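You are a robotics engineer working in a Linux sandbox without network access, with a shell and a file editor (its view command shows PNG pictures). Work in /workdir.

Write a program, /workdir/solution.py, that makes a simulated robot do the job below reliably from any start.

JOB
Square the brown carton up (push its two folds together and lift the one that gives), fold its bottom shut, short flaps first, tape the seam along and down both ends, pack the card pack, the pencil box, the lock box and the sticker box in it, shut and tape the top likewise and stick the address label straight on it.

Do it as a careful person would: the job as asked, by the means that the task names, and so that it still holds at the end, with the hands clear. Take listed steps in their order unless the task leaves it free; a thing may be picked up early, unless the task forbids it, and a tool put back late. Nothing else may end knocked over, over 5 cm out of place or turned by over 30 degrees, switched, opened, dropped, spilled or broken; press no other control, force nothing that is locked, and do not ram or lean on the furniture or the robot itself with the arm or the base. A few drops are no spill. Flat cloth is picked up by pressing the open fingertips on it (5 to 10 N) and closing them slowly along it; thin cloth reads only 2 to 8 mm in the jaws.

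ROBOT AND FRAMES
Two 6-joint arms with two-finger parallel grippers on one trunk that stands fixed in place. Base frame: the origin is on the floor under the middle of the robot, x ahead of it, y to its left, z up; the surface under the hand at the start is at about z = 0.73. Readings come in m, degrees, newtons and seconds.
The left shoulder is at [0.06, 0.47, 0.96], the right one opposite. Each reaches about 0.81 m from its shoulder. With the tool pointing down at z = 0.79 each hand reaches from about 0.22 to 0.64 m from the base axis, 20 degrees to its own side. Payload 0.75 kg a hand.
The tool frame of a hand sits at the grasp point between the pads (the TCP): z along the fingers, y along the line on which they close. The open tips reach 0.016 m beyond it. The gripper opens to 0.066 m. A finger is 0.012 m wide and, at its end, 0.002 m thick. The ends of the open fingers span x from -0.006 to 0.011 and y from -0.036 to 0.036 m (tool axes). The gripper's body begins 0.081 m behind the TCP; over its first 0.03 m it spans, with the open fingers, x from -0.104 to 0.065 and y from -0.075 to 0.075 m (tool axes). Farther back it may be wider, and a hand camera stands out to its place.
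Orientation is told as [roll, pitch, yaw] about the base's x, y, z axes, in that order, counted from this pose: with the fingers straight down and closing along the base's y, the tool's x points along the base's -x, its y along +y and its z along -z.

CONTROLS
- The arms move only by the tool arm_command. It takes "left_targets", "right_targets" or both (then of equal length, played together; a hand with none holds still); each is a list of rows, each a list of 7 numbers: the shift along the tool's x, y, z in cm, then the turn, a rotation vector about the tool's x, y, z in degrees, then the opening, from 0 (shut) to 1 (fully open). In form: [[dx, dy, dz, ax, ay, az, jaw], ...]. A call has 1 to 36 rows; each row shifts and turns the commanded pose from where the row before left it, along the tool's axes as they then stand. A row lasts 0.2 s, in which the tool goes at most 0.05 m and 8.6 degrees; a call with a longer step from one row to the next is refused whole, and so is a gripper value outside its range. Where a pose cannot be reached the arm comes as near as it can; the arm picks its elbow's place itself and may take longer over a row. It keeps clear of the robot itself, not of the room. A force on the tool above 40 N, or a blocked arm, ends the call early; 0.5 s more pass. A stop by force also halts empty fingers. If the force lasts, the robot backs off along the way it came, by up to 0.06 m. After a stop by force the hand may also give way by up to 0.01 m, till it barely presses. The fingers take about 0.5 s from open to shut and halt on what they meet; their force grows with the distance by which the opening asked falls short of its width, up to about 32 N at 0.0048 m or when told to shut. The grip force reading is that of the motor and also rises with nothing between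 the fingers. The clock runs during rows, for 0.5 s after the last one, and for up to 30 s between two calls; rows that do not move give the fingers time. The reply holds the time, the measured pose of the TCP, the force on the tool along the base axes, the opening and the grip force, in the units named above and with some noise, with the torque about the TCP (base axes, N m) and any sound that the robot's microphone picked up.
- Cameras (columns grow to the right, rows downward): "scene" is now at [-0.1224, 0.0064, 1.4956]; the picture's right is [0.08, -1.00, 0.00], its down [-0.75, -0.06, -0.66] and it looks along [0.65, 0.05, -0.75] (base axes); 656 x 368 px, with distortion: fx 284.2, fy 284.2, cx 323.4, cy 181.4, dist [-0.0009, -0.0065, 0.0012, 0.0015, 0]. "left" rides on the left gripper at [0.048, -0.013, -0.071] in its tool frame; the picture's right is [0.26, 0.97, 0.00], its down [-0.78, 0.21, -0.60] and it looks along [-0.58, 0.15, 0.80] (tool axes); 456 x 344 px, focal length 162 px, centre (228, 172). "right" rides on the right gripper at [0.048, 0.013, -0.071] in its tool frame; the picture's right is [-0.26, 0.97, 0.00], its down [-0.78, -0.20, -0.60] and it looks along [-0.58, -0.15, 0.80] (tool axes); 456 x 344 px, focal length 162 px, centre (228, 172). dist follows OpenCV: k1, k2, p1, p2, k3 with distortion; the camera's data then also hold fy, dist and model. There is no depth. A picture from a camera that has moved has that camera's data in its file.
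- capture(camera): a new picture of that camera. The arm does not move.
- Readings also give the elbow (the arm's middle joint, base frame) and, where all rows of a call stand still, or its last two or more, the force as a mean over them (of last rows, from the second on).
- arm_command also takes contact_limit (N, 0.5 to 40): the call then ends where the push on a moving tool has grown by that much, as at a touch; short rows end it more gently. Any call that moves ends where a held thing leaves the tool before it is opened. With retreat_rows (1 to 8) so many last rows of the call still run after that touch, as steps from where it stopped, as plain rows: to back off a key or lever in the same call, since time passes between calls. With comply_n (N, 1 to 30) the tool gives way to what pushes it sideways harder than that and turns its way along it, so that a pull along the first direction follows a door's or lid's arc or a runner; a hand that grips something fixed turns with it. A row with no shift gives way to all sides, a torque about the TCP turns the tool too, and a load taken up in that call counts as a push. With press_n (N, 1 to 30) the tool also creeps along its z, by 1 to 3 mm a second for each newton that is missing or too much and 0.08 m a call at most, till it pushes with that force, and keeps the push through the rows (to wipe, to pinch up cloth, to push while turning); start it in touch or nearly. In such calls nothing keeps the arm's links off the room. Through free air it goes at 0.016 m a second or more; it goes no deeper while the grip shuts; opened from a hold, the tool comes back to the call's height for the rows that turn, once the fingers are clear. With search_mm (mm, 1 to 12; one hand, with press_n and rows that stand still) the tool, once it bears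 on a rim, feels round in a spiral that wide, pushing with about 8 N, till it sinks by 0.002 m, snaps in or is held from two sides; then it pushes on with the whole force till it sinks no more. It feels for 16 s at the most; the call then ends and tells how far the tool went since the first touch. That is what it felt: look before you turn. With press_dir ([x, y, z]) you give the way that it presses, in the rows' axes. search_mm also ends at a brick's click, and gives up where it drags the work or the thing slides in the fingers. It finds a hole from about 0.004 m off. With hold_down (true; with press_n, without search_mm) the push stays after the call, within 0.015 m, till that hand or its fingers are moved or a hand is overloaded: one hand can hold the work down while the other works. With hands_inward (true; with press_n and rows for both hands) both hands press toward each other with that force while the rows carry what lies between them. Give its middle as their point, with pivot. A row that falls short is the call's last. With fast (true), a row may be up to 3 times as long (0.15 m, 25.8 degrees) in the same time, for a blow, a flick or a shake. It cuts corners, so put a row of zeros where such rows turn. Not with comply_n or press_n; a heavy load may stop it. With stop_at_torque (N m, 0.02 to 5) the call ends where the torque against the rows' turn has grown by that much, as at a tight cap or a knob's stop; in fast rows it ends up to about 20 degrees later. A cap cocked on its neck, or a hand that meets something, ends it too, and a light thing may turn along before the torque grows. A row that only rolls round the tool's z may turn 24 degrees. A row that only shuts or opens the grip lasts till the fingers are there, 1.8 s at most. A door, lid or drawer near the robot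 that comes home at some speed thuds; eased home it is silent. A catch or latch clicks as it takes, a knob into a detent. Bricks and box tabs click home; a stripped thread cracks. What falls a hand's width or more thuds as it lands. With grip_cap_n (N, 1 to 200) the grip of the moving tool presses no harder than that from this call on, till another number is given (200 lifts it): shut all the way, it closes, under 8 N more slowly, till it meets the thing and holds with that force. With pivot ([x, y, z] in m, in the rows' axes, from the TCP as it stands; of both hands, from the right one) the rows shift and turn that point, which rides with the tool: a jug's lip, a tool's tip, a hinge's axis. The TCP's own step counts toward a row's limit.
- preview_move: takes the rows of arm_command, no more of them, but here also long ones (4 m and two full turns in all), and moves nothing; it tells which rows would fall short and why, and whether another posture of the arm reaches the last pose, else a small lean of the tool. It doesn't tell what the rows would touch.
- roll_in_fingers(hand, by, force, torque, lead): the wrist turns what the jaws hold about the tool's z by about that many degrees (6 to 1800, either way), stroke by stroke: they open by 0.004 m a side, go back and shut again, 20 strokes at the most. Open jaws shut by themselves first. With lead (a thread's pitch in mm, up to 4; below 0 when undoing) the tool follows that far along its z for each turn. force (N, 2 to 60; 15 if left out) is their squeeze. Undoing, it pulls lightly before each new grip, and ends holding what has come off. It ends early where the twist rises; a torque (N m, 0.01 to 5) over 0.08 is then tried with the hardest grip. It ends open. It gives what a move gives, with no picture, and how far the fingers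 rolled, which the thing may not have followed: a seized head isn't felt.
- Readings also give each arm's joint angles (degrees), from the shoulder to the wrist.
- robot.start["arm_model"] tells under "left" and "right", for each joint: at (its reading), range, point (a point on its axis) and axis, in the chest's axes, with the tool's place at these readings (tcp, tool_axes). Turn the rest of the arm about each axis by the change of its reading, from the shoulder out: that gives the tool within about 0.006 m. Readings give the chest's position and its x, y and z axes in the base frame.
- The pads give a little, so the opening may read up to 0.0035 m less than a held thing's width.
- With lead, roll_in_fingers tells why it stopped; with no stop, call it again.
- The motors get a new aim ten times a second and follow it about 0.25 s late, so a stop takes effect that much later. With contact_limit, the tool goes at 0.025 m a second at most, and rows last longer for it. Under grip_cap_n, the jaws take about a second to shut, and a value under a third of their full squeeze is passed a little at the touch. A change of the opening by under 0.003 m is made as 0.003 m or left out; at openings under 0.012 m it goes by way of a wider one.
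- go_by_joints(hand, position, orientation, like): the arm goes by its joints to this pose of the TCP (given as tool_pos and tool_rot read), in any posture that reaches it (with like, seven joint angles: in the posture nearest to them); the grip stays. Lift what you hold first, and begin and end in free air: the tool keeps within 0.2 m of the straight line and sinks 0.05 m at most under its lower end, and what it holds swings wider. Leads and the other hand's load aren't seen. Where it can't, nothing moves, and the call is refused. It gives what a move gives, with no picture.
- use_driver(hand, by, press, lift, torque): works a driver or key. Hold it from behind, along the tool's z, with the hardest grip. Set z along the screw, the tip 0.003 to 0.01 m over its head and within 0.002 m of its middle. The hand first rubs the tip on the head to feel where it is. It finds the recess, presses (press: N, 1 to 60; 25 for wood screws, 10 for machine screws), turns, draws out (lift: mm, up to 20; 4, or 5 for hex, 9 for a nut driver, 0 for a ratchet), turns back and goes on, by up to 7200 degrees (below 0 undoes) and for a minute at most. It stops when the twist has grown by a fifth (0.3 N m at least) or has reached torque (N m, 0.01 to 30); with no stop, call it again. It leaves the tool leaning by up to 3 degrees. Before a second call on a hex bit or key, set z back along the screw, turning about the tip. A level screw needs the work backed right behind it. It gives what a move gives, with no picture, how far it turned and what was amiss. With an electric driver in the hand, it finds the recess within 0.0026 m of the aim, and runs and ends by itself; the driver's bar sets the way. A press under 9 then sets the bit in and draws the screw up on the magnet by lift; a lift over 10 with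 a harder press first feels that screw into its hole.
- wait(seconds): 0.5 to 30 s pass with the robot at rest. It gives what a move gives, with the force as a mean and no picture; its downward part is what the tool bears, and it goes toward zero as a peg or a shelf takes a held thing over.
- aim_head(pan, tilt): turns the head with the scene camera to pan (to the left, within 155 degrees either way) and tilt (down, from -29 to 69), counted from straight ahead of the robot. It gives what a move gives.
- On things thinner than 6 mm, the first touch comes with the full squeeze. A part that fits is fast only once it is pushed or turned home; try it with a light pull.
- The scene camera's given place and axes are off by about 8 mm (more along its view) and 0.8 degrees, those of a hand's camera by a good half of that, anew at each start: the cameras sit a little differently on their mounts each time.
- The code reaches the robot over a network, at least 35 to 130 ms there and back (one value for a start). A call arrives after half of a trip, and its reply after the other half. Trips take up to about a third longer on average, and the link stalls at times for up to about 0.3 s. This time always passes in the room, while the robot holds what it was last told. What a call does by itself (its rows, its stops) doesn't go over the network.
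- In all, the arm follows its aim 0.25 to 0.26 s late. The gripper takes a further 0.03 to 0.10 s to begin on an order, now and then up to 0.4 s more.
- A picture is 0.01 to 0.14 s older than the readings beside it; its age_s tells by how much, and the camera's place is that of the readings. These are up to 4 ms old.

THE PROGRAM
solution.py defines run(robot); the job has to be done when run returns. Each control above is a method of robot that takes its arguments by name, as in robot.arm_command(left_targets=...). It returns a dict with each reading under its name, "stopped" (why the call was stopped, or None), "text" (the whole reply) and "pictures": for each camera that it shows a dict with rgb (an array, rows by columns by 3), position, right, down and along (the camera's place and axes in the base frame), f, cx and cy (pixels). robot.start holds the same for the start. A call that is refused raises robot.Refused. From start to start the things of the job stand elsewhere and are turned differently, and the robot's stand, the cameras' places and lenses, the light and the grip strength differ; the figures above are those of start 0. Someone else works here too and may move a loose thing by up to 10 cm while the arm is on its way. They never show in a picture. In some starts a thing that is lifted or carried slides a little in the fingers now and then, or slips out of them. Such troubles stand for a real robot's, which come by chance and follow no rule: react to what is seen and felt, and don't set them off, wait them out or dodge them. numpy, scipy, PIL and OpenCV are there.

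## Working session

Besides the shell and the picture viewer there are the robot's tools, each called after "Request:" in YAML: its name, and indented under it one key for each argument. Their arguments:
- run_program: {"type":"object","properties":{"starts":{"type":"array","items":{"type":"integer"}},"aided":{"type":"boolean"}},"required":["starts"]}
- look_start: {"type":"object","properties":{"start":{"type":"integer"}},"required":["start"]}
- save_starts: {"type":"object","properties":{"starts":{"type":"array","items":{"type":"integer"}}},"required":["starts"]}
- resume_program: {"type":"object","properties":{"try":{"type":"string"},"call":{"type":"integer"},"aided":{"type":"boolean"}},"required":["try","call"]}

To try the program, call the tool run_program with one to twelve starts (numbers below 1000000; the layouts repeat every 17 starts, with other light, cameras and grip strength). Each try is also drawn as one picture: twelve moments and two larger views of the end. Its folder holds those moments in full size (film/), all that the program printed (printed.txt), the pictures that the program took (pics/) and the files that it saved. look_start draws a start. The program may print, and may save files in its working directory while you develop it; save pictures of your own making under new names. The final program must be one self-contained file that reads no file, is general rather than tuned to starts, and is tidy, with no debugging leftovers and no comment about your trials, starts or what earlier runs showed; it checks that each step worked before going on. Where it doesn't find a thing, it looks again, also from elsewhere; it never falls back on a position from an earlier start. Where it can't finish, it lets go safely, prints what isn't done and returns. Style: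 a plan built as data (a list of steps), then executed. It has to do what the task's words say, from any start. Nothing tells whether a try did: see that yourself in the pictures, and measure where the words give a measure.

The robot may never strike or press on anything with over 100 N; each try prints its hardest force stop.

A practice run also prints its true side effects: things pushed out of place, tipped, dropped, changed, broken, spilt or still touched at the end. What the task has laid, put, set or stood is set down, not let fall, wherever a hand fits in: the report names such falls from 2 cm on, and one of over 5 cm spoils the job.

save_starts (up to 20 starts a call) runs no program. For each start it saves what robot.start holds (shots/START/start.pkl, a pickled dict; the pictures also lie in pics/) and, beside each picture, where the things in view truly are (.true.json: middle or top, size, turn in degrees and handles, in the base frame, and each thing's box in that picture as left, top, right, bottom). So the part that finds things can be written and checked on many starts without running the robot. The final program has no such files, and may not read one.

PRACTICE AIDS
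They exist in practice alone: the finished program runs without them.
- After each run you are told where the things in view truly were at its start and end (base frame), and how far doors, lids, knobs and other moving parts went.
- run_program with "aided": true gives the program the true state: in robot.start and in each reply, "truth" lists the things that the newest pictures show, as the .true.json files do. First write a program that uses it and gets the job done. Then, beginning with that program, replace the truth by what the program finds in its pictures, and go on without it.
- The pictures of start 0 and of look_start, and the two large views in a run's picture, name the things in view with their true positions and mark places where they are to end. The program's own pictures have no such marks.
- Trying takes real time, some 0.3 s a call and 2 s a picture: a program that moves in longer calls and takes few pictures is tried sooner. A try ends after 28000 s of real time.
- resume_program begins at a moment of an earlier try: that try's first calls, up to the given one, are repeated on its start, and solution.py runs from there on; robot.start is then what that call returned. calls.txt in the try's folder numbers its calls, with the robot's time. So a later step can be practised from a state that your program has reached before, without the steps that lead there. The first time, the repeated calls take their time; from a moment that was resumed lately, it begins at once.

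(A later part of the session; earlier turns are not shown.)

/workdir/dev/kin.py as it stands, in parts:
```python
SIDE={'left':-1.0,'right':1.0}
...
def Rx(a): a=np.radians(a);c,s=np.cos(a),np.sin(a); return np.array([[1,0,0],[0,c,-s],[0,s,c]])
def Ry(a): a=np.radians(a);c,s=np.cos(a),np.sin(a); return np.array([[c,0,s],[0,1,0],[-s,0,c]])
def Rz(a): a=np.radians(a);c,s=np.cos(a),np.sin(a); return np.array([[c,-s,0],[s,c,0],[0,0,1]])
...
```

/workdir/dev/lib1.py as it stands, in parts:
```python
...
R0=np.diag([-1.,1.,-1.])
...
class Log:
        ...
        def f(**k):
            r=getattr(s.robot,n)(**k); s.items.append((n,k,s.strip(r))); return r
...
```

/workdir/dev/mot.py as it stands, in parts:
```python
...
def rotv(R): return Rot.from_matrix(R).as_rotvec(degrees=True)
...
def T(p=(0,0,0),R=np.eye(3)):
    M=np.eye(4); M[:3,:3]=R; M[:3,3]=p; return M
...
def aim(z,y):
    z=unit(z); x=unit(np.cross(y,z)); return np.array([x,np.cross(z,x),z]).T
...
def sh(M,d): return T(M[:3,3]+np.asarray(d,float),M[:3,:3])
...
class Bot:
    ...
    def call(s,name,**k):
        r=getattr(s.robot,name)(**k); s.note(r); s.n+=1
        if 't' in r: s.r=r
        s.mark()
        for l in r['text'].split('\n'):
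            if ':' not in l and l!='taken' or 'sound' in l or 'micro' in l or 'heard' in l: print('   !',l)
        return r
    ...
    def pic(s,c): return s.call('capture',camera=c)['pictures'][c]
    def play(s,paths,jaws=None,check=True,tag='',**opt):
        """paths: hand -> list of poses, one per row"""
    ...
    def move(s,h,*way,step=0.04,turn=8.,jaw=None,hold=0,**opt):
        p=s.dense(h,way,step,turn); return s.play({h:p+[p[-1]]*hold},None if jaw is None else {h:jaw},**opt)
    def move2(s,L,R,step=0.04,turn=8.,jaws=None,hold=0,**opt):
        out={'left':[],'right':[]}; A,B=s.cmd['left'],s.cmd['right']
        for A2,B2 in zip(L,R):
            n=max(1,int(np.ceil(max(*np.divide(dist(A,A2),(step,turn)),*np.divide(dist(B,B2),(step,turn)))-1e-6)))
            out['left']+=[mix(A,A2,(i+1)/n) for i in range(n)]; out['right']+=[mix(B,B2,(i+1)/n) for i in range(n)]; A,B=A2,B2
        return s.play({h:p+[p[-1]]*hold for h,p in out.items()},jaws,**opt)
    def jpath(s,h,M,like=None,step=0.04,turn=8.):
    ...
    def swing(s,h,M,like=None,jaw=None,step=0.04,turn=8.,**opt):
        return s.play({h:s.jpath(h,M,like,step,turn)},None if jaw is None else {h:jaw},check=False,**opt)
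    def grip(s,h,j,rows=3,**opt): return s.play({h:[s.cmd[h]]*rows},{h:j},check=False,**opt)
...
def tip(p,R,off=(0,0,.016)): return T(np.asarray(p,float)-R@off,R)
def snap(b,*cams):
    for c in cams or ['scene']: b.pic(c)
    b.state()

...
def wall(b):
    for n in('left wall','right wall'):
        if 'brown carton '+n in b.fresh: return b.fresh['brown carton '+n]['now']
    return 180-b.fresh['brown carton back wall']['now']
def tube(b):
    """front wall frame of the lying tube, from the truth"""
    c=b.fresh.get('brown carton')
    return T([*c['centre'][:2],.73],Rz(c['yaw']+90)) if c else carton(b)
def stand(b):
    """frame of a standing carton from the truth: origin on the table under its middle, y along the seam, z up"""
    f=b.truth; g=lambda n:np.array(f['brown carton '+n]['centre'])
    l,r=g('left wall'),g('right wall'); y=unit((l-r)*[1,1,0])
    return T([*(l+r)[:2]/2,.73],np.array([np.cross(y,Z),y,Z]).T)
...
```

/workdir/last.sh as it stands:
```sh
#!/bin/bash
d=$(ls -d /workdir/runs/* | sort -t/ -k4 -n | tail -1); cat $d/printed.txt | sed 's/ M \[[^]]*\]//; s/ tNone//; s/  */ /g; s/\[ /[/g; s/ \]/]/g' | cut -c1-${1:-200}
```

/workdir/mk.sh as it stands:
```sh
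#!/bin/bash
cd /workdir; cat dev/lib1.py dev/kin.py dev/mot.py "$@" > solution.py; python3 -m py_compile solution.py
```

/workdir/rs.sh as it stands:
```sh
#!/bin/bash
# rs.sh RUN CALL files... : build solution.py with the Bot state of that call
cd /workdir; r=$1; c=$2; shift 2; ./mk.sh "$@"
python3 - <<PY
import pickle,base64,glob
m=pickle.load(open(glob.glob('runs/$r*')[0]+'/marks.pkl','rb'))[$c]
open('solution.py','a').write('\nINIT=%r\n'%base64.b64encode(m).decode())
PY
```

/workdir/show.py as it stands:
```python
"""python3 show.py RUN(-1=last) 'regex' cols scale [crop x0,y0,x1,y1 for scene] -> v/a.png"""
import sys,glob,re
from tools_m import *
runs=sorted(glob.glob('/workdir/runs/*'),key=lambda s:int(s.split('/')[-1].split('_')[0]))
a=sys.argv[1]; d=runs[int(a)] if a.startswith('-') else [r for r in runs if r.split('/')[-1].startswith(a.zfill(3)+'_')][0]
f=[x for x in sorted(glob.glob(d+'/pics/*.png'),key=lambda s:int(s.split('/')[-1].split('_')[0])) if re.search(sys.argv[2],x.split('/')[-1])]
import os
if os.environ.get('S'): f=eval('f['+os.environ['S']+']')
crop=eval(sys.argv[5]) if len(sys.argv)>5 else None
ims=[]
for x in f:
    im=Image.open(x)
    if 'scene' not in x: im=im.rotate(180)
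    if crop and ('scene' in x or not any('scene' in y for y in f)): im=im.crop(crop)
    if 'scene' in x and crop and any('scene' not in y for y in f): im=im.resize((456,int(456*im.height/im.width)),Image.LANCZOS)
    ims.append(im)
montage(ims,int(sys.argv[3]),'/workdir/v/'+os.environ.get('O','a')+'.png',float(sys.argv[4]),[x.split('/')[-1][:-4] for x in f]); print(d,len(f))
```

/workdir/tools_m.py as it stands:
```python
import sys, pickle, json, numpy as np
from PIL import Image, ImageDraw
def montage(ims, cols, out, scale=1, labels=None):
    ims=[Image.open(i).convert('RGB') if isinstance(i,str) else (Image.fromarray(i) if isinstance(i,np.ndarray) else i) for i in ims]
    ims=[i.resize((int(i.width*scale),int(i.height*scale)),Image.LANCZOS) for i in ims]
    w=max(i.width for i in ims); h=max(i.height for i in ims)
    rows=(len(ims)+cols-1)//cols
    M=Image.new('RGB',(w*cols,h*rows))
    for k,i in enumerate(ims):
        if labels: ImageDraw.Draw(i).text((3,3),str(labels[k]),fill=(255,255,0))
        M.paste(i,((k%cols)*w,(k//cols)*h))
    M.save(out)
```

Request:
resume_program:
  try: "019_start12"
  call: 47
  aided: true

```text
start 12: the program ran to its end; ended at 100 s after 22 calls; force stops 0; side effects: none; picture: runs/034_start12/film.png
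truly, at the start (base frame, m): card pack middle [0.282, 0.125, 0.742], turned -87.0 degrees; brown carton inside top [0.347, -0.075, 0.808], turned -90.0 degrees; pencil box middle [0.469, 0.301, 0.739], turned 163.0 degrees; lock box middle [0.365, 0.3, 0.746], turned 152.0 degrees; sticker box middle [0.468, 0.176, 0.744], turned 128.0 degrees; address label middle [0.53, 0.16, 0.806], turned -90.0 degrees; brown carton left bottom flap middle [0.307, -0.045, 0.738], turned to 0.0 degrees (shut 90.0, open 0.0); brown carton front bottom flap middle [0.303, -0.075, 0.732], turned to 0.0 degrees (shut 90.0, open 0.0); brown carton left wall middle [0.387, -0.045, 0.738], turned to 2.0 degrees (shut 90.0, open 0.0); brown carton back bottom flap middle [0.303, -0.225, 0.741], turned to 0.0 degrees (shut 90.0, open 0.0); brown carton back wall middle [0.387, -0.225, 0.741], turned to 178.0 degrees (shut 90.0, open 0.0); brown carton left top flap middle [0.467, -0.045, 0.738], turned to 0.0 degrees (shut 90.0, open 0.0); brown carton front top flap middle [0.471, -0.075, 0.732], turned to 0.0 degrees (shut 90.0, open 0.0); label feeder middle [0.583, 0.16, 0.767], turned -90.0 degrees; brown carton back top flap middle [0.471, -0.225, 0.741], turned to 0.0 degrees (shut 90.0, open 0.0)
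truly, at the end (base frame, m): brown carton middle [0.308, -0.008, 0.874], turned -89.0 degrees; card pack middle [0.282, 0.128, 0.742], turned -86.0 degrees; brown carton inside top [0.39, -0.006, 0.901], turned -89.0 degrees; pencil box middle [0.469, 0.301, 0.739], turned 163.0 degrees; lock box middle [0.365, 0.3, 0.746], turned 152.0 degrees; sticker box middle [0.471, 0.181, 0.744], turned 128.0 degrees; address label middle [0.53, 0.16, 0.806], turned -90.0 degrees; brown carton back bottom flap middle [0.468, -0.045, 0.932], turned to 0.4 degrees (shut 90.0, open 0.0); brown carton right bottom flap middle [0.397, -0.133, 0.941], turned to -0.0 degrees (shut 90.0, open 0.0); brown carton left bottom flap middle [0.392, 0.08, 0.941], turned to 0.8 degrees (shut 90.0, open 0.0); brown carton front bottom flap middle [0.323, -0.007, 0.957], turned to 1.1 degrees (shut 90.0, open 0.0); brown carton back wall middle [0.455, -0.046, 0.85], turned to 106.2 degrees (shut 90.0, open 0.0); brown carton left wall middle [0.379, 0.08, 0.862], turned to 73.8 degrees (shut 90.0, open 0.0); brown carton right wall middle [0.383, -0.133, 0.862], turned to 73.8 degrees (shut 90.0, open 0.0); brown carton left top flap middle [0.366, 0.08, 0.783], turned to 0.3 degrees (shut 90.0, open 0.0); brown carton back top flap middle [0.439, -0.046, 0.767], turned to 1.6 degrees (shut 90.0, open 0.0)
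truly, parts that move: brown carton left bottom flap turns from 90 (shut) to 0 (open) degrees: 0 at the start, 0 to 0.8 on the way, 0.8 at the end; brown carton front bottom flap turns from 90 (shut) to 0 (open) degrees: 0 at the start, 0 to 1.1 on the way, 1.1 at the end; brown carton left wall turns from 90 (shut) to 0 (open) degrees: 2 at the start, 2 to 74.1 on the way, 73.8 at the end; brown carton back bottom flap turns from 90 (shut) to 0 (open) degrees: 0 at the start, -13 to 6.7 on the way, 0.4 at the end; brown carton back wall turns from 90 (shut) to 0 (open) degrees: 178 at the start, 105.9 to 178 on the way, 106.2 at the end; brown carton left top flap turns from 90 (shut) to 0 (open) degrees: 0 at the start, -0.2 to 0.3 on the way, 0.3 at the end; brown carton front top flap turns from 90 (shut) to 0 (open) degrees: 0 at the start, 0 to 3.8 on the way, 1.4 at the end; brown carton back top flap turns from 90 (shut) to 0 (open) degrees: 0 at the start, 0 to 1.6 on the way, 1.6 at the end
6 q 39,42,37,20,88,-49
   TRUE  LW=74 carton[0.308, -0.008, 0.874] y-89.0 t100 inside[0.39, -0.006, 0.901] y-89.0 t
[('brown carton', [0.308, -0.008, 0.874], None), ('brown carton inside', None, None), ('brown carton back bottom flap', [0.468, -0.045, 0.932], 0.4), ('brown carton right bottom flap', [0.397, -0.133, 0.941], -0.0), ('brown carton left bottom flap', [0.392, 0.08, 0.941], 0.8), ('brown carton front bottom flap', [0.323, -0.007, 0.957], 1.1), ('brown carton back wall', [0.455, -0.046, 0.85], 106.2), ('brown carton left wall', [0.379, 0.08, 0.862], 73.8), ('brown carton right wall', [0.383, -0.133, 0.862], 73.8), ('brown carton left top flap', [0.366, 0.08, 0.783], 0.3)]
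real 42
```

```bash
cd /workdir; ./last.sh 220; S=2: python3 show.py -1 'scene' 4 1.0 '[150,10,500,300]'
```

```text
#48 78s l at 398,242,931 err -0,-2,-3 F 3,-1,-2 gap 45.9 q 12,10,118,61,59,-116
#48 78s r at 393,-302,901 err 1,1,-7 F 1,2,-2 gap 45.9 q 26,10,108,1,62,-62
#49 79s r at 392,-304,997 err 0,-1,-11 F 0,1,-3 gap 45.9 q 26,4,97,1,80,-63
#51 83s over r at 280,-95,951 err 5,-0,5 F 1,1,2 gap 65.9 q 78,5,131,-100,43,54
#52 85s in r at 306,-97,887 err 3,-3,1 F -3,-3,3 gap 65.9 q 73,16,132,-117,44,72
 TRUE LW=71 carton[0.412, -0.038, 0.732] y-89.0 t0
#55 87s pinch r at 308,-98,905 err 5,-4,-6 F -0,-1,-4 gap 3.0 q 72,13,131,-112,42,65
 TRUE BBF=-13 FTF=4 LW=60 carton[0.399, -0.02, 0.748] y-92.0 t10 inside[0.373, -0.02, 0.83] y-92.0 t
#58 90s lift r at 333,-77,1047 err 0,-3,-3 F -5,-4,-4 gap 2.2 q 52,6,88,9,60,-43
 TRUE BBF=-4 LW=67 carton[0.223, -0.036, 0.894] y-91.0 t76 inside[0.289, -0.032, 0.951] y-91.0 t
#60 92s turn r at 387,-32,1029 err 2,-2,-1 F -9,-8,-4 gap 2.2 q 42,37,47,31,92,-41
 TRUE BBF=-4 LW=67 carton[0.219, 0.012, 0.95] y-90.0 t106
#62 94s down r at 401,-30,1005 err 4,-0,4 F 1,1,2 gap 2.2 q 42,39,47,31,90,-43
 TRUE BBF=-4 LW=67 carton[0.234, 0.015, 0.925] y-90.0 t106
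#64 97s arc r at 466,-29,972 err -0,1,5 F -4,-2,2 gap 2.6 q 41,42,46,21,77,-51
 TRUE BBF=7 LW=74 carton[0.309, -0.002, 0.884] y-89.0 t102 inside[0.393, 0.001, 0.907] y-89.0 t
#66 98s r at 469,-31,967 err 2,-1,0 F -8,-6,-2 gap 39.6 q 40,42,46,21,77,-51
 TRUE LW=74 carton[0.308, -0.008, 0.874] y-89.0 t100 inside[0.39, -0.006, 0.901] y-89.0 t
#68 100s off r at 470,-50,1023 err 3,0,-9 F -5,-4,-3 gap 39.6 q 39,42,37,20,88,-49
 TRUE LW=74 carton[0.308, -0.008, 0.874] y-89.0 t100 inside[0.39, -0.006, 0.901] y-89.0 t
[('brown carton', [0.308, -0.008, 0.874], None), ('brown carton inside', None, None), ('brown carton back bottom flap', [0.468, -0.045, 0.932], 0.4), ('brown carton right bottom flap', [0.397, -0.133, 0.941], -0.0), ('br
real 42 
/workdir/runs/034_start12 8
```

View /workdir/v/a.png

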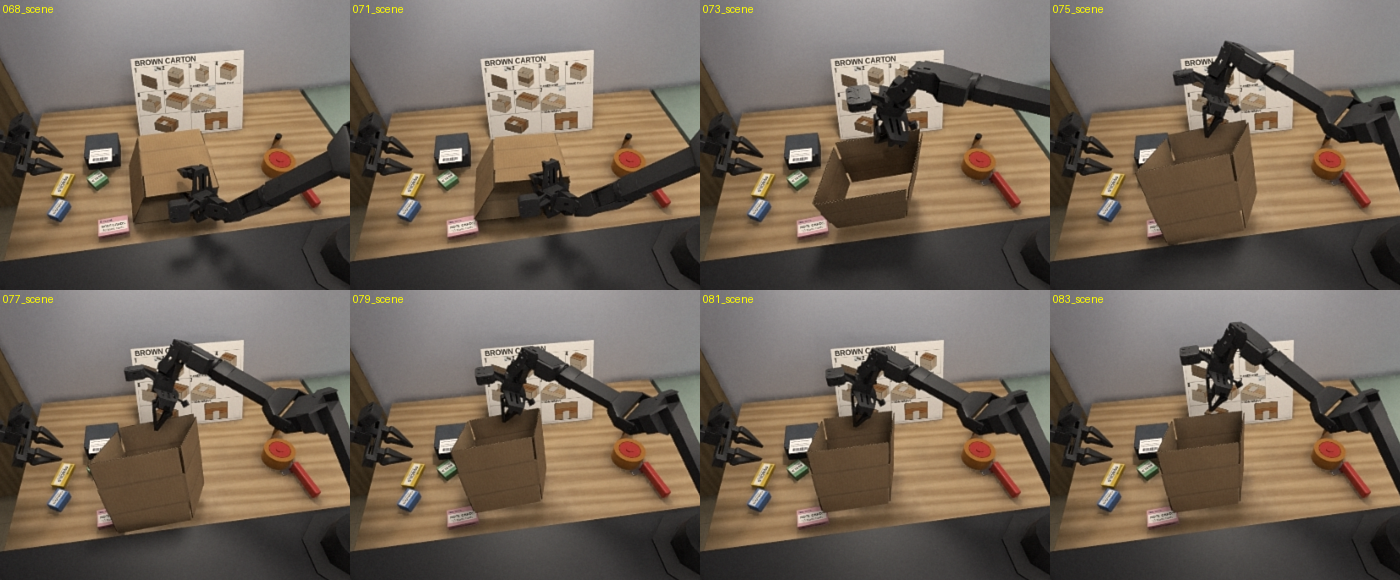

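```bash
cd /workdir
cat > dev/e22.py <<'E'
def body(b):
    b.move2([sh(b.cmd['left'],[0,.02,.02]),sh(b.cmd['left'],[0,.15,.2])],[sh(b.cmd['right'],[0,-.02,.01]),sh(b.cmd['right'],[0,-.04,.04])])
    b.move('right',sh(b.cmd['right'],[0,0,.1]))
    b.pic('scene'); C=tube(b); th=np.radians(wall(b)); a=30
    G=lambda a:Ry(a)@Rz(25)@aim(X,-Z)
    P=C@T([-.122+.012,-.15*np.cos(th)-.005,.004+.15*np.sin(th)+.010],G(a)); back=sh(P,[-.028,0,0])
    b.swing('right',sh(back,[0,0,.06]),jaw=1,tag='over'); b.move('right',back,P,step=.012,tag='in')
    b.play({'right':[sh(P,[0,0,z]) for z in(.004,.008,.014,.02,.026)]},{'right':0},tag='pinch')
    y=P[1,3]; x=P[0,3]
    b.move('right',T([x+.01,y,.97],G(38)),T([x+.02,y,1.01],G(58)),T([x+.04,y,1.05],G(80)),T([.44,-.07,1.02],G(92)),T([.485,-.07,.99],G(94)),step=.015,turn=5,tag='lift'); snap(b)
    b.move('right',T([.485,-.07,.962],G(94)),step=.005,tag='down'); snap(b)
    w=np.array(b.fresh['brown carton back wall']['centre']); S=T([w[0]-.077,w[1],.73],Rz(b.fresh['brown carton']['yaw']+90)); print('S',S[:3,3],w)
    RL=Rz(-90)@Ry(-42)@R0; Hn=np.array([.015,.105,.164])
    def F(al,r=.048,off=0): return S@tip(Hn+Rx(al)@[0,.004+off,r],RL)
    b.swing('left',sh(F(0,off=.05),[0,0,.02]),jaw=0,tag='over'); b.move('left',F(0,off=.04),F(0),step=.008,tag='in'); snap(b)
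    al=0
    for to in(20,45,90,110,130):
        b.move('left',*[F(x) for x in np.arange(al+5,to+1,5)],step=.008,tag=f'to{to}'); snap(b)
        b.move('left',F(to,off=.05),step=.012,tag='off'); snap(b)
        al=max(0,to-45); b.move('left',F(al,off=.01),step=.012)
    b.move('left',F(0,off=.05)); b.call('wait',seconds=20); snap(b,'left','scene')
E
./rs.sh 019 47 dev/e22.py
```

```text
(no output)
```

Request:
resume_program:
  try: "019_start12"
  call: 47
  aided: true

```text
start 12: the program ran to its end; ended at 152 s after 42 calls; force stops 0; side effects: parcel back bottom is still touched; picture: runs/035_start12/film.png
truly, at the start (base frame, m): card pack middle [0.282, 0.125, 0.742], turned -87.0 degrees; brown carton inside top [0.347, -0.075, 0.808], turned -90.0 degrees; pencil box middle [0.469, 0.301, 0.739], turned 163.0 degrees; lock box middle [0.365, 0.3, 0.746], turned 152.0 degrees; sticker box middle [0.468, 0.176, 0.744], turned 128.0 degrees; address label middle [0.53, 0.16, 0.806], turned -90.0 degrees; brown carton left bottom flap middle [0.307, -0.045, 0.738], turned to 0.0 degrees (shut 90.0, open 0.0); brown carton front bottom flap middle [0.303, -0.075, 0.732], turned to 0.0 degrees (shut 90.0, open 0.0); brown carton left wall middle [0.387, -0.045, 0.738], turned to 2.0 degrees (shut 90.0, open 0.0); brown carton back bottom flap middle [0.303, -0.225, 0.741], turned to 0.0 degrees (shut 90.0, open 0.0); brown carton back wall middle [0.387, -0.225, 0.741], turned to 178.0 degrees (shut 90.0, open 0.0); brown carton left top flap middle [0.467, -0.045, 0.738], turned to 0.0 degrees (shut 90.0, open 0.0); brown carton front top flap middle [0.471, -0.075, 0.732], turned to 0.0 degrees (shut 90.0, open 0.0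); label feeder middle [0.583, 0.16, 0.767], turned -90.0 degrees; brown carton back top flap middle [0.471, -0.225, 0.741], turned to 0.0 degrees (shut 90.0, open 0.0)
truly, at the end (base frame, m): brown carton middle [0.339, -0.084, 0.873], turned -92.0 degrees; card pack middle [0.281, 0.13, 0.742], turned -85.0 degrees; brown carton inside top [0.419, -0.085, 0.904], turned -92.0 degrees; pencil box middle [0.469, 0.301, 0.739], turned 163.0 degrees; lock box middle [0.365, 0.3, 0.746], turned 152.0 degrees; sticker box middle [0.471, 0.181, 0.744], turned 128.0 degrees; address label middle [0.53, 0.16, 0.806], turned -90.0 degrees; brown carton back bottom flap middle [0.499, -0.09, 0.94], turned to 1.6 degrees (shut 90.0, open 0.0); brown carton left bottom flap middle [0.427, 0.022, 0.938], turned to -0.1 degrees (shut 90.0, open 0.0); brown carton back wall middle [0.491, -0.095, 0.857], turned to 91.9 degrees (shut 90.0, open 0.0); brown carton left wall middle [0.418, 0.017, 0.858], turned to 88.1 degrees (shut 90.0, open 0.0); brown carton right bottom flap middle [0.421, -0.192, 0.951], turned to -0.0 degrees (shut 90.0, open 0.0); brown carton front bottom flap middle [0.349, -0.08, 0.956], turned to 1.0 degrees (shut 90.0, open 0.0); brown carton right wall middle [0.412, -0.196, 0.871], turned to 88.1 degrees (shut 90.0, open 0.0); brown carton left top flap middle [0.409, 0.013, 0.779], turned to -1.4 degrees (shut 90.0, open 0.0); brown carton back top flap middle [0.481, -0.099, 0.774], turned to 1.7 degrees (shut 90.0, open 0.0)
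truly, parts that move: brown carton left bottom flap turns from 90 (shut) to 0 (open) degrees: 0 at the start, -0.1 to 4.8 on the way, -0.1 at the end; brown carton front bottom flap turns from 90 (shut) to 0 (open) degrees: 0 at the start, 0 to 1.1 on the way, 1 at the end; brown carton left wall turns from 90 (shut) to 0 (open) degrees: 2 at the start, 2 to 135 on the way, 88.1 at the end; brown carton back bottom flap turns from 90 (shut) to 0 (open) degrees: 0 at the start, -12.5 to 2.6 on the way, 1.6 at the end; brown carton back wall turns from 90 (shut) to 0 (open) degrees: 178 at the start, 45 to 178 on the way, 91.9 at the end; brown carton left top flap turns from 90 (shut) to 0 (open) degrees: 0 at the start, -1.5 to 0 on the way, -1.4 at the end; brown carton front top flap turns from 90 (shut) to 0 (open) degrees: 0 at the start, 0 to 0.8 on the way, 0.8 at the end; brown carton back top flap turns from 90 (shut) to 0 (open) degrees: 0 at the start, 0 to 5.6 on the way, 1.7 at the end
] y-91.0 t
#80 123s  l at 428,-12,929 err 1,-0,-10 F 7,-6,-1 gap 0.0 q 43,36,70,39,51,-66
#81 126s to130 l at 427,-16,884 err -1,-2,6 F 1,-0,3 gap 0.0 q 44,39,75,44,44,-74
   TRUE  BTF=6 LTF=-2 LW=127 carton[0.368, -0.181, 0.871] y-91.0 t94 inside[0.448, -0.181, 0.905] y-91.0 t
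#83 128s off l at 431,-34,906 err 4,12,-11 F -10,13,-4 gap 0.0 q 45,41,66,38,50,-64
   TRUE  BBF=3 BTF=2 LW=135 carton[0.384, -0.2, 0.875] y-91.0 t97 inside[0.465, -0.199, 0.905] y-91.0 t
#85 129s  l at 425,-22,913 err -2,-1,-11 F 7,-7,-1 gap 0.0 q 44,38,70,40,49,-67
#86 131s  l at 431,81,948 err 2,2,-6 F 6,-4,-1 gap 0.0 q 34,24,88,44,52,-79
   TRUE  BBF=2 BTF=2 LW=88 carton[0.339, -0.084, 0.873] y-92.0 t96
real 141
```

```bash
cd /workdir; ./last.sh 150; S=3: python3 show.py -1 'scene' 5 .9 '[150,10,470,270]'
```

```text
#48 78s l at 398,242,931 err -0,-2,-3 F 3,-1,-2 gap 45.9 q 12,10,118,61,59,-116
#48 78s r at 393,-302,901 err 1,1,-7 F 1,2,-2 gap 45.9 q 26,10,108,1,62,-62
#49 79s r at 392,-304,997 err 0,-1,-11 F 0,1,-3 gap 45.9 q 26,4,97,1,80,-63
#51 83s over r at 280,-95,951 err 5,-0,5 F 1,1,2 gap 65.9 q 78,5,131,-100,43,54
#52 85s in r at 306,-97,887 err 3,-3,1 F -3,-3,3 gap 65.9 q 73,16,132,-117,44,72
#53 86s pinch r at 308,-98,905 err 5,-4,-6 F -0,-1,-3 gap 3.0 q 72,13,131,-113,42,66
#54 92s lift r at 486,-73,987 err 1,-3,-3 F -11,-6,-4 gap 2.2 q 36,40,47,22,82,-54
 TRUE BBF=-3 LW=66 carton[0.342, -0.029, 0.868] y-91.0 t91 inside[0.419, -0.025, 0.905] y-91.0 t
#56 94s down r at 496,-75,976 err 11,-5,14 F 5,1,12 gap 2.2 q 35,40,49,23,78,-56
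 TRUE LW=66 carton[0.348, -0.027, 0.866] y-91.0 t95
S [0.411 -0.09 0.73] [0.488 -0.09 0.86]
#58 96s over l at 428,83,975 err -1,4,1 F -6,4,-1 gap 0.0 q 34,21,87,43,55,-78
#59 98s in l at 432,37,954 err 4,7,0 F -6,6,-1 gap 0.0 q 39,28,80,42,52,-73
 TRUE LBF=3 LW=90 carton[0.335, -0.087, 0.872] y-91.0 t95
#61 100s to20 l at 434,21,952 err 6,9,0 F -6,9,-1 gap 0.0 q 40,30,76,41,52,-70
 TRUE LBF=5 LW=103 carton[0.339, -0.122, 0.875] y-91.0 t95
#63 102s off l at 430,59,961 err 2,-1,-8 F 5,-6,-2 gap 0.0 q 37,25,83,42,54,-75
 TRUE LBF=2 LW=78 carton[0.339, -0.056, 0.869] y-91.0 t95
#65 103s l at 432,46,954 err 3,7,-0 F -6,6,0 gap 0.0 q 38,27,82,42,52,-74
#66 106s to45 l at 430,1,942 err 2,7,-1 F -6,9,0 gap 0.0 q 42,33,73,40,51,-68
 TRUE LBF=5 LW=119 carton[0.354, -0.161, 0.876] y-91.0 t95 inside[0.433, -0.159, 0.91] y-91.0 t
#68 107s off l at 431,29,970 err 3,-0,-8 F 6,-6,0 gap 0.0 q 40,28,76,40,54,-68
 TRUE LBF=4 LW=95 carton[0.336, -0.1, 0.873] y-91.0 t95
#70 109s l at 428,39,949 err 0,-1,-5 F 5,-4,-0 gap 0.0 q 39,28,81,42,52,-73
#71 113s to90 l at 430,-18,912 err 3,5,2 F -4,4,2 gap 0.0 q 44,38,71,41,48,-69
 TRUE BTF=3 LBF=3 LW=133 carton[0.375, -0.191, 0.876] y-91.0 t94 inside[0.455, -0.189, 0.909] y-91.0 t
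#73 115s off l at 428,-17,940 err 1,6,-20 F -2,2,-2 gap 0.0 q 44,36,68,37,53,-63
 TRUE BTF=2 LBF=2 LW=130 carton[0.369, -0.184, 0.877] y-91.0 t95 inside[0.449, -0.183, 0.909] y-91.0 t
#75 116s l at 428,2,938 err -0,1,-12 F 7,-6,-1 gap 0.0 q 42,34,74,40,51,-68
#76 120s to110 l at 431,-21,902 err 3,-0,9 F 1,1,4 gap 0.0 q 44,39,72,43,46,-71
 TRUE BTF=3 LBF=2 LW=134 carton[0.378, -0.194, 0.874] y-91.0 t94 inside[0.458, -0.193, 0.908] y-91.0 t
#78 122s off l at 427,-32,930 err 0,6,-11 F -8,10,-2 gap 0.0 q 45,39,65,37,52,-63
 TRUE LW=135 carton[0.382, -0.198, 0.875] y-91.0 t96 inside[0.462, -0.197, 0.906] y-91.0 t
#80 123s l at 428,-12,929 err 1,-0,-10 F 7,-6,-1 gap 0.0 q 43,36,70,39,51,-66
#81 126s to130 l at 427,-16,884 err -1,-2,6 F 1,-0,3 gap 0.0 q 44,39,75,44,44,-74
 TRUE BTF=6 LTF=-2 LW=127 carton[0.368, -0.181, 0.871] y-91.0 t94 inside[0.448, -0.181, 0.905] y-91.0 t
#83 128s off l at 431,-34,906 err 4,12,-11 F -10,13,-4 gap 0.0 q 45,41,66,38,50,-64
 TRUE BBF=3 BTF=2 LW=135 carton[0.384, -0.2, 0.875] y-91.0 t97 inside[0.465, -0.199, 0.905] y-91.0 t
#85 129s l at 425,-22,913 err -2,-1,-11 F 7,-7,-1 gap 0.0 q 44,38,70,40,49,-67
#86 131s l at 431,81,948 err 2,2,-6 F 6,-4,-1 gap 0.0 q 34,24,88,44,52,-79
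 TRUE BBF=2 BTF=2 LW=88 carton[0.339, -0.084, 0.873] y-92.0 t96
real 141 
/workdir/runs/035_start12 13
```

View /workdir/v/a.png

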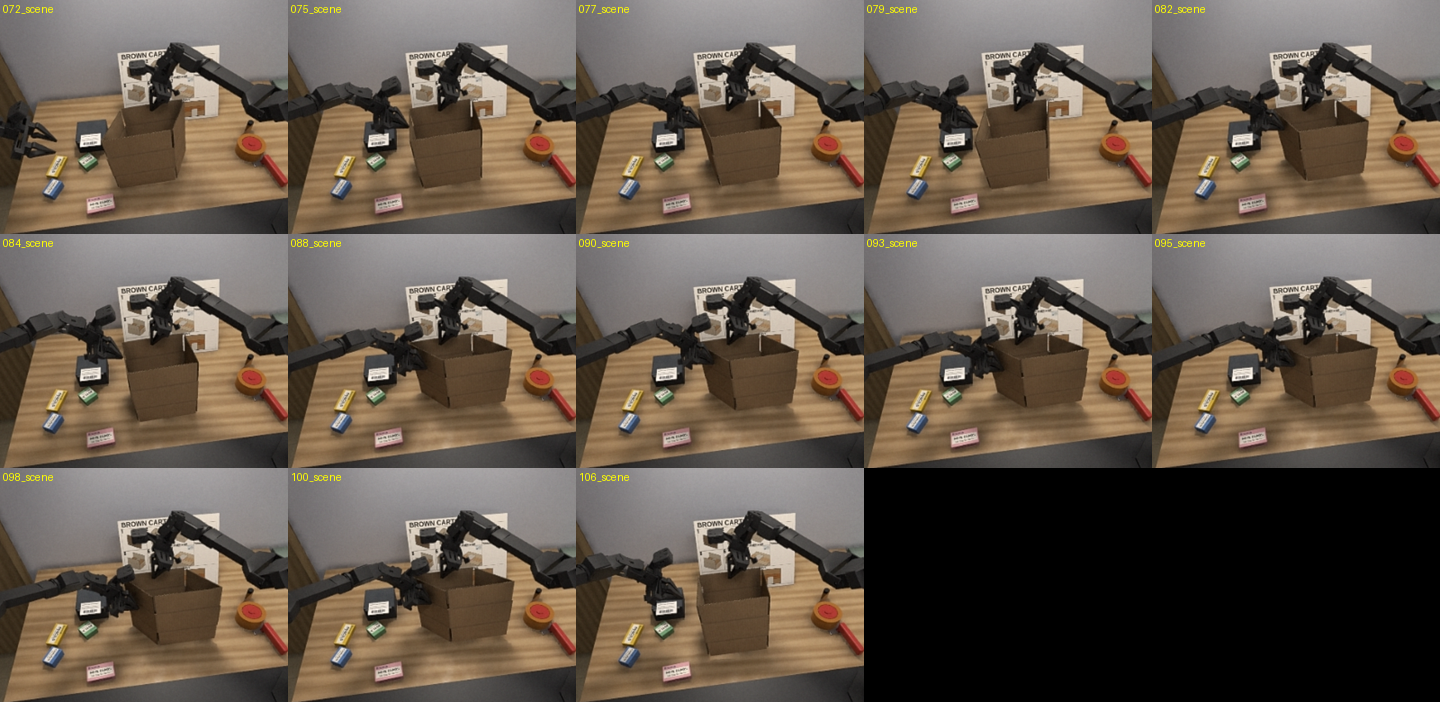

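```bash
cd /workdir
cat > dev/e23.py <<'E'
def body(b):
    b.grip('right',.6); b.move('right',sh(b.cmd['right'],[0,-.03,.065]),sh(b.cmd['right'],[-.06,-.15,.09]),step=.02,tag='off'); snap(b)
    S=stand(b); print('S',S[:3,3],rotv(S[:3,:3]))
    def F(h,al,tau,g=None,r=.054,off=0):
        s=-SIDE[h]; rho=np.radians(al+tau)
        if g is None: g=(.004*np.cos(rho)+(.076-r)*np.sin(rho))*np.clip((100-al-tau)/25,0,1)
        R=Rx(-s*tau)@R0
        return S@tip(np.array([0,s*.105,.164])+Rx(s*al)@[0,s*(.004+off),r],R,(0,s*g/2,.016))
    both=lambda f,**k:b.move2(f('left'),f('right'),**k)
    b.play({h:b.jpath(h,sh(F(h,0,8),[0,0,.06])) for h in SIDE},{h:1 for h in SIDE},tag='over')
    both(lambda h:[F(h,0,3)],step=.012,tag='down'); snap(b,'left','right','scene')
    b.play({h:[b.cmd[h]]*6 for h in SIDE},{h:0 for h in SIDE},grip_cap_n=8,tag='pinch'); snap(b)
    tau=lambda al:np.interp(al,[0,45,90,130],[3,24,42,34])
    al=0
    for to in(15,30,45,65,90,110,130):
        both(lambda h:[F(h,x,tau(x)) for x in np.arange(al+5,to+1,5)],step=.008,tag=f'to{to}'); snap(b); al=to
    both(lambda h:[b.cmd[h]@T([0,0,-.05]),b.cmd[h]@T([0,0,-.13])],step=.015,tag='off'); snap(b)
    b.call('wait',seconds=20); snap(b)
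E
./rs.sh 035 88 dev/e23.py; tail -3 runs/035*/calls.txt
```

```text
87 151.3 s wait
88 151.4 s capture
89 151.5 s capture
```

Request:
resume_program:
  try: "035_start12"
  call: 88
  aided: true

```text
start 12: the program ran to its end; ended at 156 s after 3 calls; force stops 0; side effects: none; picture: runs/036_start12/film.png
truly, at the start (base frame, m): card pack middle [0.282, 0.125, 0.742], turned -87.0 degrees; brown carton inside top [0.347, -0.075, 0.808], turned -90.0 degrees; pencil box middle [0.469, 0.301, 0.739], turned 163.0 degrees; lock box middle [0.365, 0.3, 0.746], turned 152.0 degrees; sticker box middle [0.468, 0.176, 0.744], turned 128.0 degrees; address label middle [0.53, 0.16, 0.806], turned -90.0 degrees; brown carton left bottom flap middle [0.307, -0.045, 0.738], turned to 0.0 degrees (shut 90.0, open 0.0); brown carton front bottom flap middle [0.303, -0.075, 0.732], turned to 0.0 degrees (shut 90.0, open 0.0); brown carton left wall middle [0.387, -0.045, 0.738], turned to 2.0 degrees (shut 90.0, open 0.0); brown carton back bottom flap middle [0.303, -0.225, 0.741], turned to 0.0 degrees (shut 90.0, open 0.0); brown carton back wall middle [0.387, -0.225, 0.741], turned to 178.0 degrees (shut 90.0, open 0.0); brown carton left top flap middle [0.467, -0.045, 0.738], turned to 0.0 degrees (shut 90.0, open 0.0); brown carton front top flap middle [0.471, -0.075, 0.732], turned to 0.0 degrees (shut 90.0, open 0.0); label feeder middle [0.583, 0.16, 0.767], turned -90.0 degrees; brown carton back top flap middle [0.471, -0.225, 0.741], turned to 0.0 degrees (shut 90.0, open 0.0)
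truly, at the end (base frame, m): brown carton middle [0.33, -0.086, 0.851], turned -93.0 degrees; card pack middle [0.281, 0.13, 0.742], turned -85.0 degrees; brown carton inside top [0.406, -0.09, 0.891], turned -93.0 degrees; pencil box middle [0.469, 0.301, 0.739], turned 163.0 degrees; lock box middle [0.365, 0.3, 0.746], turned 152.0 degrees; sticker box middle [0.471, 0.181, 0.744], turned 128.0 degrees; address label middle [0.53, 0.16, 0.806], turned -90.0 degrees; brown carton left bottom flap middle [0.411, 0.013, 0.931], turned to -0.0 degrees (shut 90.0, open 0.0); brown carton right bottom flap middle [0.401, -0.201, 0.931], turned to -0.0 degrees (shut 90.0, open 0.0); brown carton left wall middle [0.411, 0.013, 0.851], turned to 86.7 degrees (shut 90.0, open 0.0); brown carton back bottom flap middle [0.483, -0.102, 0.935], turned to -0.8 degrees (shut 90.0, open 0.0); brown carton right wall middle [0.401, -0.201, 0.851], turned to 86.7 degrees (shut 90.0, open 0.0); brown carton front bottom flap middle [0.33, -0.086, 0.935], turned to 1.0 degrees (shut 90.0, open 0.0); brown carton left top flap middle [0.411, 0.013, 0.772], turned to -1.4 degrees (shut 90.0, open 0.0); brown carton back wall middle [0.483, -0.102, 0.851], turned to 93.3 degrees (shut 90.0, open 0.0); label feeder middle [0.583, 0.16, 0.767], turned -90.0 degrees
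truly, parts that move: brown carton left bottom flap turns from 90 (shut) to 0 (open) degrees: 0 at the start, -0.1 to 4.8 on the way, -0 at the end; brown carton front bottom flap turns from 90 (shut) to 0 (open) degrees: 0 at the start, 0 to 1.1 on the way, 1 at the end; brown carton left wall turns from 90 (shut) to 0 (open) degrees: 2 at the start, 2 to 135 on the way, 86.7 at the end; brown carton back bottom flap turns from 90 (shut) to 0 (open) degrees: 0 at the start, -12.5 to 2.6 on the way, -0.8 at the end; brown carton back wall turns from 90 (shut) to 0 (open) degrees: 178 at the start, 45 to 178 on the way, 93.3 at the end; brown carton left top flap turns from 90 (shut) to 0 (open) degrees: 0 at the start, -1.5 to 0 on the way, -1.4 at the end; brown carton front top flap turns from 90 (shut) to 0 (open) degrees: 0 at the start, 0 to 0.8 on the way, 0.8 at the end; brown carton back top flap turns from 90 (shut) to 0 (open) degrees: 0 at the start, 0 to 5.6 on the way, 1.3 at the end
5 F 7,3,2 gap 39.2 q 23,12,81,25,82,-68
   TRUE  LW=87 carton[0.33, -0.086, 0.851] y-93.0 t90 inside[0.406, -0.09, 0.891] y-93.0 t
S [ 0.406 -0.094  0.73 ] [ 0.     0.    -2.675]
Traceback (most recent call last):
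  File "solution.py", line 181, in run
    try: body(b)
         ~~~~^^^
  File "solution.py", line 231, in body
    b.play({h:b.jpath(h,sh(F(h,0,8),[0,0,.06])) for h in SIDE},{h:1 for h in SIDE},tag='over')
              ~~~~~~~^^^^^^^^^^^^^^^^^^^^^^^^^^
  File "solution.py", line 153, in jpath
    if m<0: raise Unreachable(f'{h} {M[:3,3]} {q1} {m:.1f}')
            ^^^^^^^^^^^^^^^^^^^^^^^^^^^^^^^^^^^^^^^^^^^^^^^^
<run_path>.Unreachable: left [0.411 0.014 1.024] None -8.9
real 6
```

```bash
cd /workdir; ./last.sh 150; S=-12: python3 show.py -1 'scene' 4 1.2 '[190,30,470,250]'
```

```text
#89 153s r at 490,-72,967 err 5,-2,5 F -0,1,3 gap 39.2 q 35,41,50,23,78,-56
#90 156s off r at 430,-219,1047 err 5,1,-5 F 7,3,2 gap 39.2 q 23,12,81,25,82,-68
 TRUE LW=87 carton[0.33, -0.086, 0.851] y-93.0 t90 inside[0.406, -0.09, 0.891] y-93.0 t
S [0.406 -0.094 0.73] [0. 0. -2.675]
Traceback (most recent call last):
 File "solution.py", line 181, in run
 try: body(b)
 ~~~~^^^
 File "solution.py", line 231, in body
 b.play({h:b.jpath(h,sh(F(h,0,8),[0,0,.06])) for h in SIDE},{h:1 for h in SIDE},tag='over')
 ~~~~~~~^^^^^^^^^^^^^^^^^^^^^^^^^^
 File "solution.py", line 153, in jpath
 if m<0: raise Unreachable(f'{h} {M[:3,3]} {q1} {m:.1f}')
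 ^^^^^^^^^^^^^^^^^^^^^^^^^^^^^^^^^^^^^^^^^^^^^^^^
<run_path>.Unreachable: left [0.411 0.014 1.024] None -8.9
real 6 
/workdir/runs/036_start12 1
```

View /workdir/v/a.png

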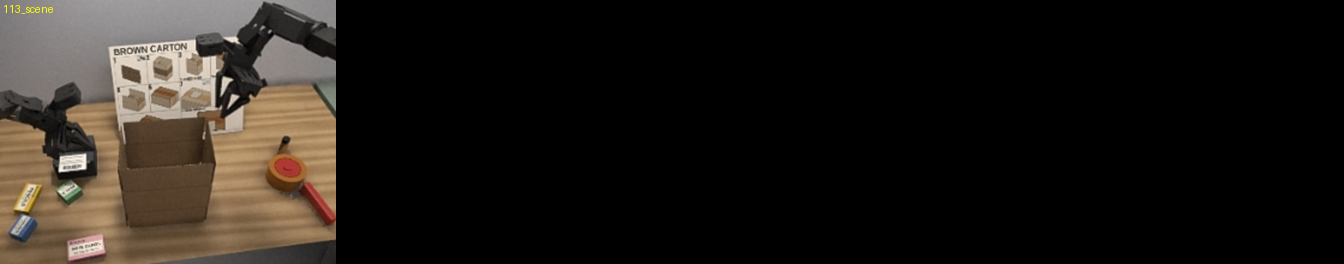

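```bash
cd /workdir; python3 - <<'E'
s=open('dev/e23.py').read()
s=s.replace("sh(F(h,0,8),[0,0,.06])","sh(F(h,0,25,0),[0,0,.055])").replace("[F(h,0,3)],step=.012,tag='down'","[F(h,0,18)],step=.012,tag='down'")
s=s.replace("    tau=lambda","    S=T([.39,-.01,.733]); both(lambda h:[F(h,0,6)],step=.008,tag='carry'); snap(b); S=T([.39,-.01,.73])\n    tau=lambda").replace("[3,24,42,34]","[6,24,42,34]")
open('dev/e23.py','w').write(s)
E
./rs.sh 035 88 dev/e23.py
```

```text
(no output)
```

Request:
resume_program:
  try: "035_start12"
  call: 88
  aided: true

```text
start 12: the program ran to its end; ended at 208 s after 31 calls; force stops 0; side effects: none; picture: runs/037_start12/film.png
truly, at the start (base frame, m): card pack middle [0.282, 0.125, 0.742], turned -87.0 degrees; brown carton inside top [0.347, -0.075, 0.808], turned -90.0 degrees; pencil box middle [0.469, 0.301, 0.739], turned 163.0 degrees; lock box middle [0.365, 0.3, 0.746], turned 152.0 degrees; sticker box middle [0.468, 0.176, 0.744], turned 128.0 degrees; address label middle [0.53, 0.16, 0.806], turned -90.0 degrees; brown carton left bottom flap middle [0.307, -0.045, 0.738], turned to 0.0 degrees (shut 90.0, open 0.0); brown carton front bottom flap middle [0.303, -0.075, 0.732], turned to 0.0 degrees (shut 90.0, open 0.0); brown carton left wall middle [0.387, -0.045, 0.738], turned to 2.0 degrees (shut 90.0, open 0.0); brown carton back bottom flap middle [0.303, -0.225, 0.741], turned to 0.0 degrees (shut 90.0, open 0.0); brown carton back wall middle [0.387, -0.225, 0.741], turned to 178.0 degrees (shut 90.0, open 0.0); brown carton left top flap middle [0.467, -0.045, 0.738], turned to 0.0 degrees (shut 90.0, open 0.0); brown carton front top flap middle [0.471, -0.075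, 0.732], turned to 0.0 degrees (shut 90.0, open 0.0); label feeder middle [0.583, 0.16, 0.767], turned -90.0 degrees; brown carton back top flap middle [0.471, -0.225, 0.741], turned to 0.0 degrees (shut 90.0, open 0.0)
truly, at the end (base frame, m): brown carton middle [0.312, -0.027, 0.851], turned -88.0 degrees; card pack middle [0.281, 0.13, 0.742], turned -85.0 degrees; brown carton inside top [0.389, -0.024, 0.891], turned -88.0 degrees; pencil box middle [0.469, 0.301, 0.739], turned 163.0 degrees; lock box middle [0.365, 0.3, 0.746], turned 152.0 degrees; sticker box middle [0.471, 0.181, 0.744], turned 128.0 degrees; address label middle [0.53, 0.16, 0.806], turned -90.0 degrees; brown carton right bottom flap middle [0.391, -0.095, 0.91], turned to 64.6 degrees (shut 90.0, open 0.0); brown carton left bottom flap middle [0.387, 0.052, 0.914], turned to 56.8 degrees (shut 90.0, open 0.0); brown carton right wall middle [0.394, -0.13, 0.851], turned to 90.9 degrees (shut 90.0, open 0.0); brown carton left wall middle [0.385, 0.084, 0.851], turned to 90.9 degrees (shut 90.0, open 0.0); brown carton front bottom flap middle [0.312, -0.027, 0.935], turned to -0.2 degrees (shut 90.0, open 0.0); brown carton back bottom flap middle [0.467, -0.019, 0.935], turned to -1.4 degrees (shut 90.0, open 0.0); brown carton back wall middle [0.466, -0.019, 0.851], turned to 89.1 degrees (shut 90.0, open 0.0); brown carton right top flap middle [0.393, -0.13, 0.772], turned to 0.0 degrees (shut 90.0, open 0.0); brown carton left top flap middle [0.385, 0.085, 0.772], turned to -1.3 degrees (shut 90.0, open 0.0)
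truly, parts that move: brown carton left bottom flap turns from 90 (shut) to 0 (open) degrees: 0 at the start, -5.5 to 111 on the way, 56.8 at the end; brown carton front bottom flap turns from 90 (shut) to 0 (open) degrees: 0 at the start, -0.2 to 1 on the way, -0.2 at the end; brown carton left wall turns from 90 (shut) to 0 (open) degrees: 2 at the start, 2 to 91.7 on the way, 90.9 at the end; brown carton back bottom flap turns from 90 (shut) to 0 (open) degrees: 0 at the start, -1.4 to 1.6 on the way, -1.4 at the end; brown carton back wall turns from 90 (shut) to 0 (open) degrees: 178 at the start, 88.3 to 178 on the way, 89.1 at the end; brown carton left top flap turns from 90 (shut) to 0 (open) degrees: 0 at the start, -1.4 to 0 on the way, -1.3 at the end; brown carton front top flap turns from 90 (shut) to 0 (open) degrees: 0 at the start, 0 to 0 on the way, 0 at the end; brown carton back top flap turns from 90 (shut) to 0 (open) degrees: 0 at the start, 0 to 1.7 on the way, 1.3 at the end
0 t90 inside[0.39, -0.013, 0.891] y-89.0 t
#114 185s to130 l at 390,56,884 err -0,-4,9 F -5,2,4 gap 0.0 q 42,26,94,40,41,16
#114 185s to130 r at 393,-78,884 err 3,2,8 F -3,-2,6 gap 0.0 q 40,24,98,42,41,12
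   TRUE  LBF=111 LW=92 RBF=124 carton[0.314, -0.015, 0.851] y-89.0 t90 inside[0.39, -0.013, 0.891] y-89.0 t
#116 188s off l at 388,129,980 err -2,-4,-4 F 4,-4,-1 gap 0.0 q 35,11,98,34,56,18
#116 188s off r at 389,-150,979 err -1,2,-5 F 3,3,-0 gap 0.0 q 32,10,100,35,56,16
   TRUE  LBF=57 LW=91 RBF=65 carton[0.312, -0.027, 0.851] y-88.0 t90 inside[0.389, -0.024, 0.891] y-88.0 t
   TRUE  LBF=57 LW=91 RBF=65 carton[0.312, -0.027, 0.851] y-88.0 t90 inside[0.389, -0.024, 0.891] y-88.0 t
real 86
```

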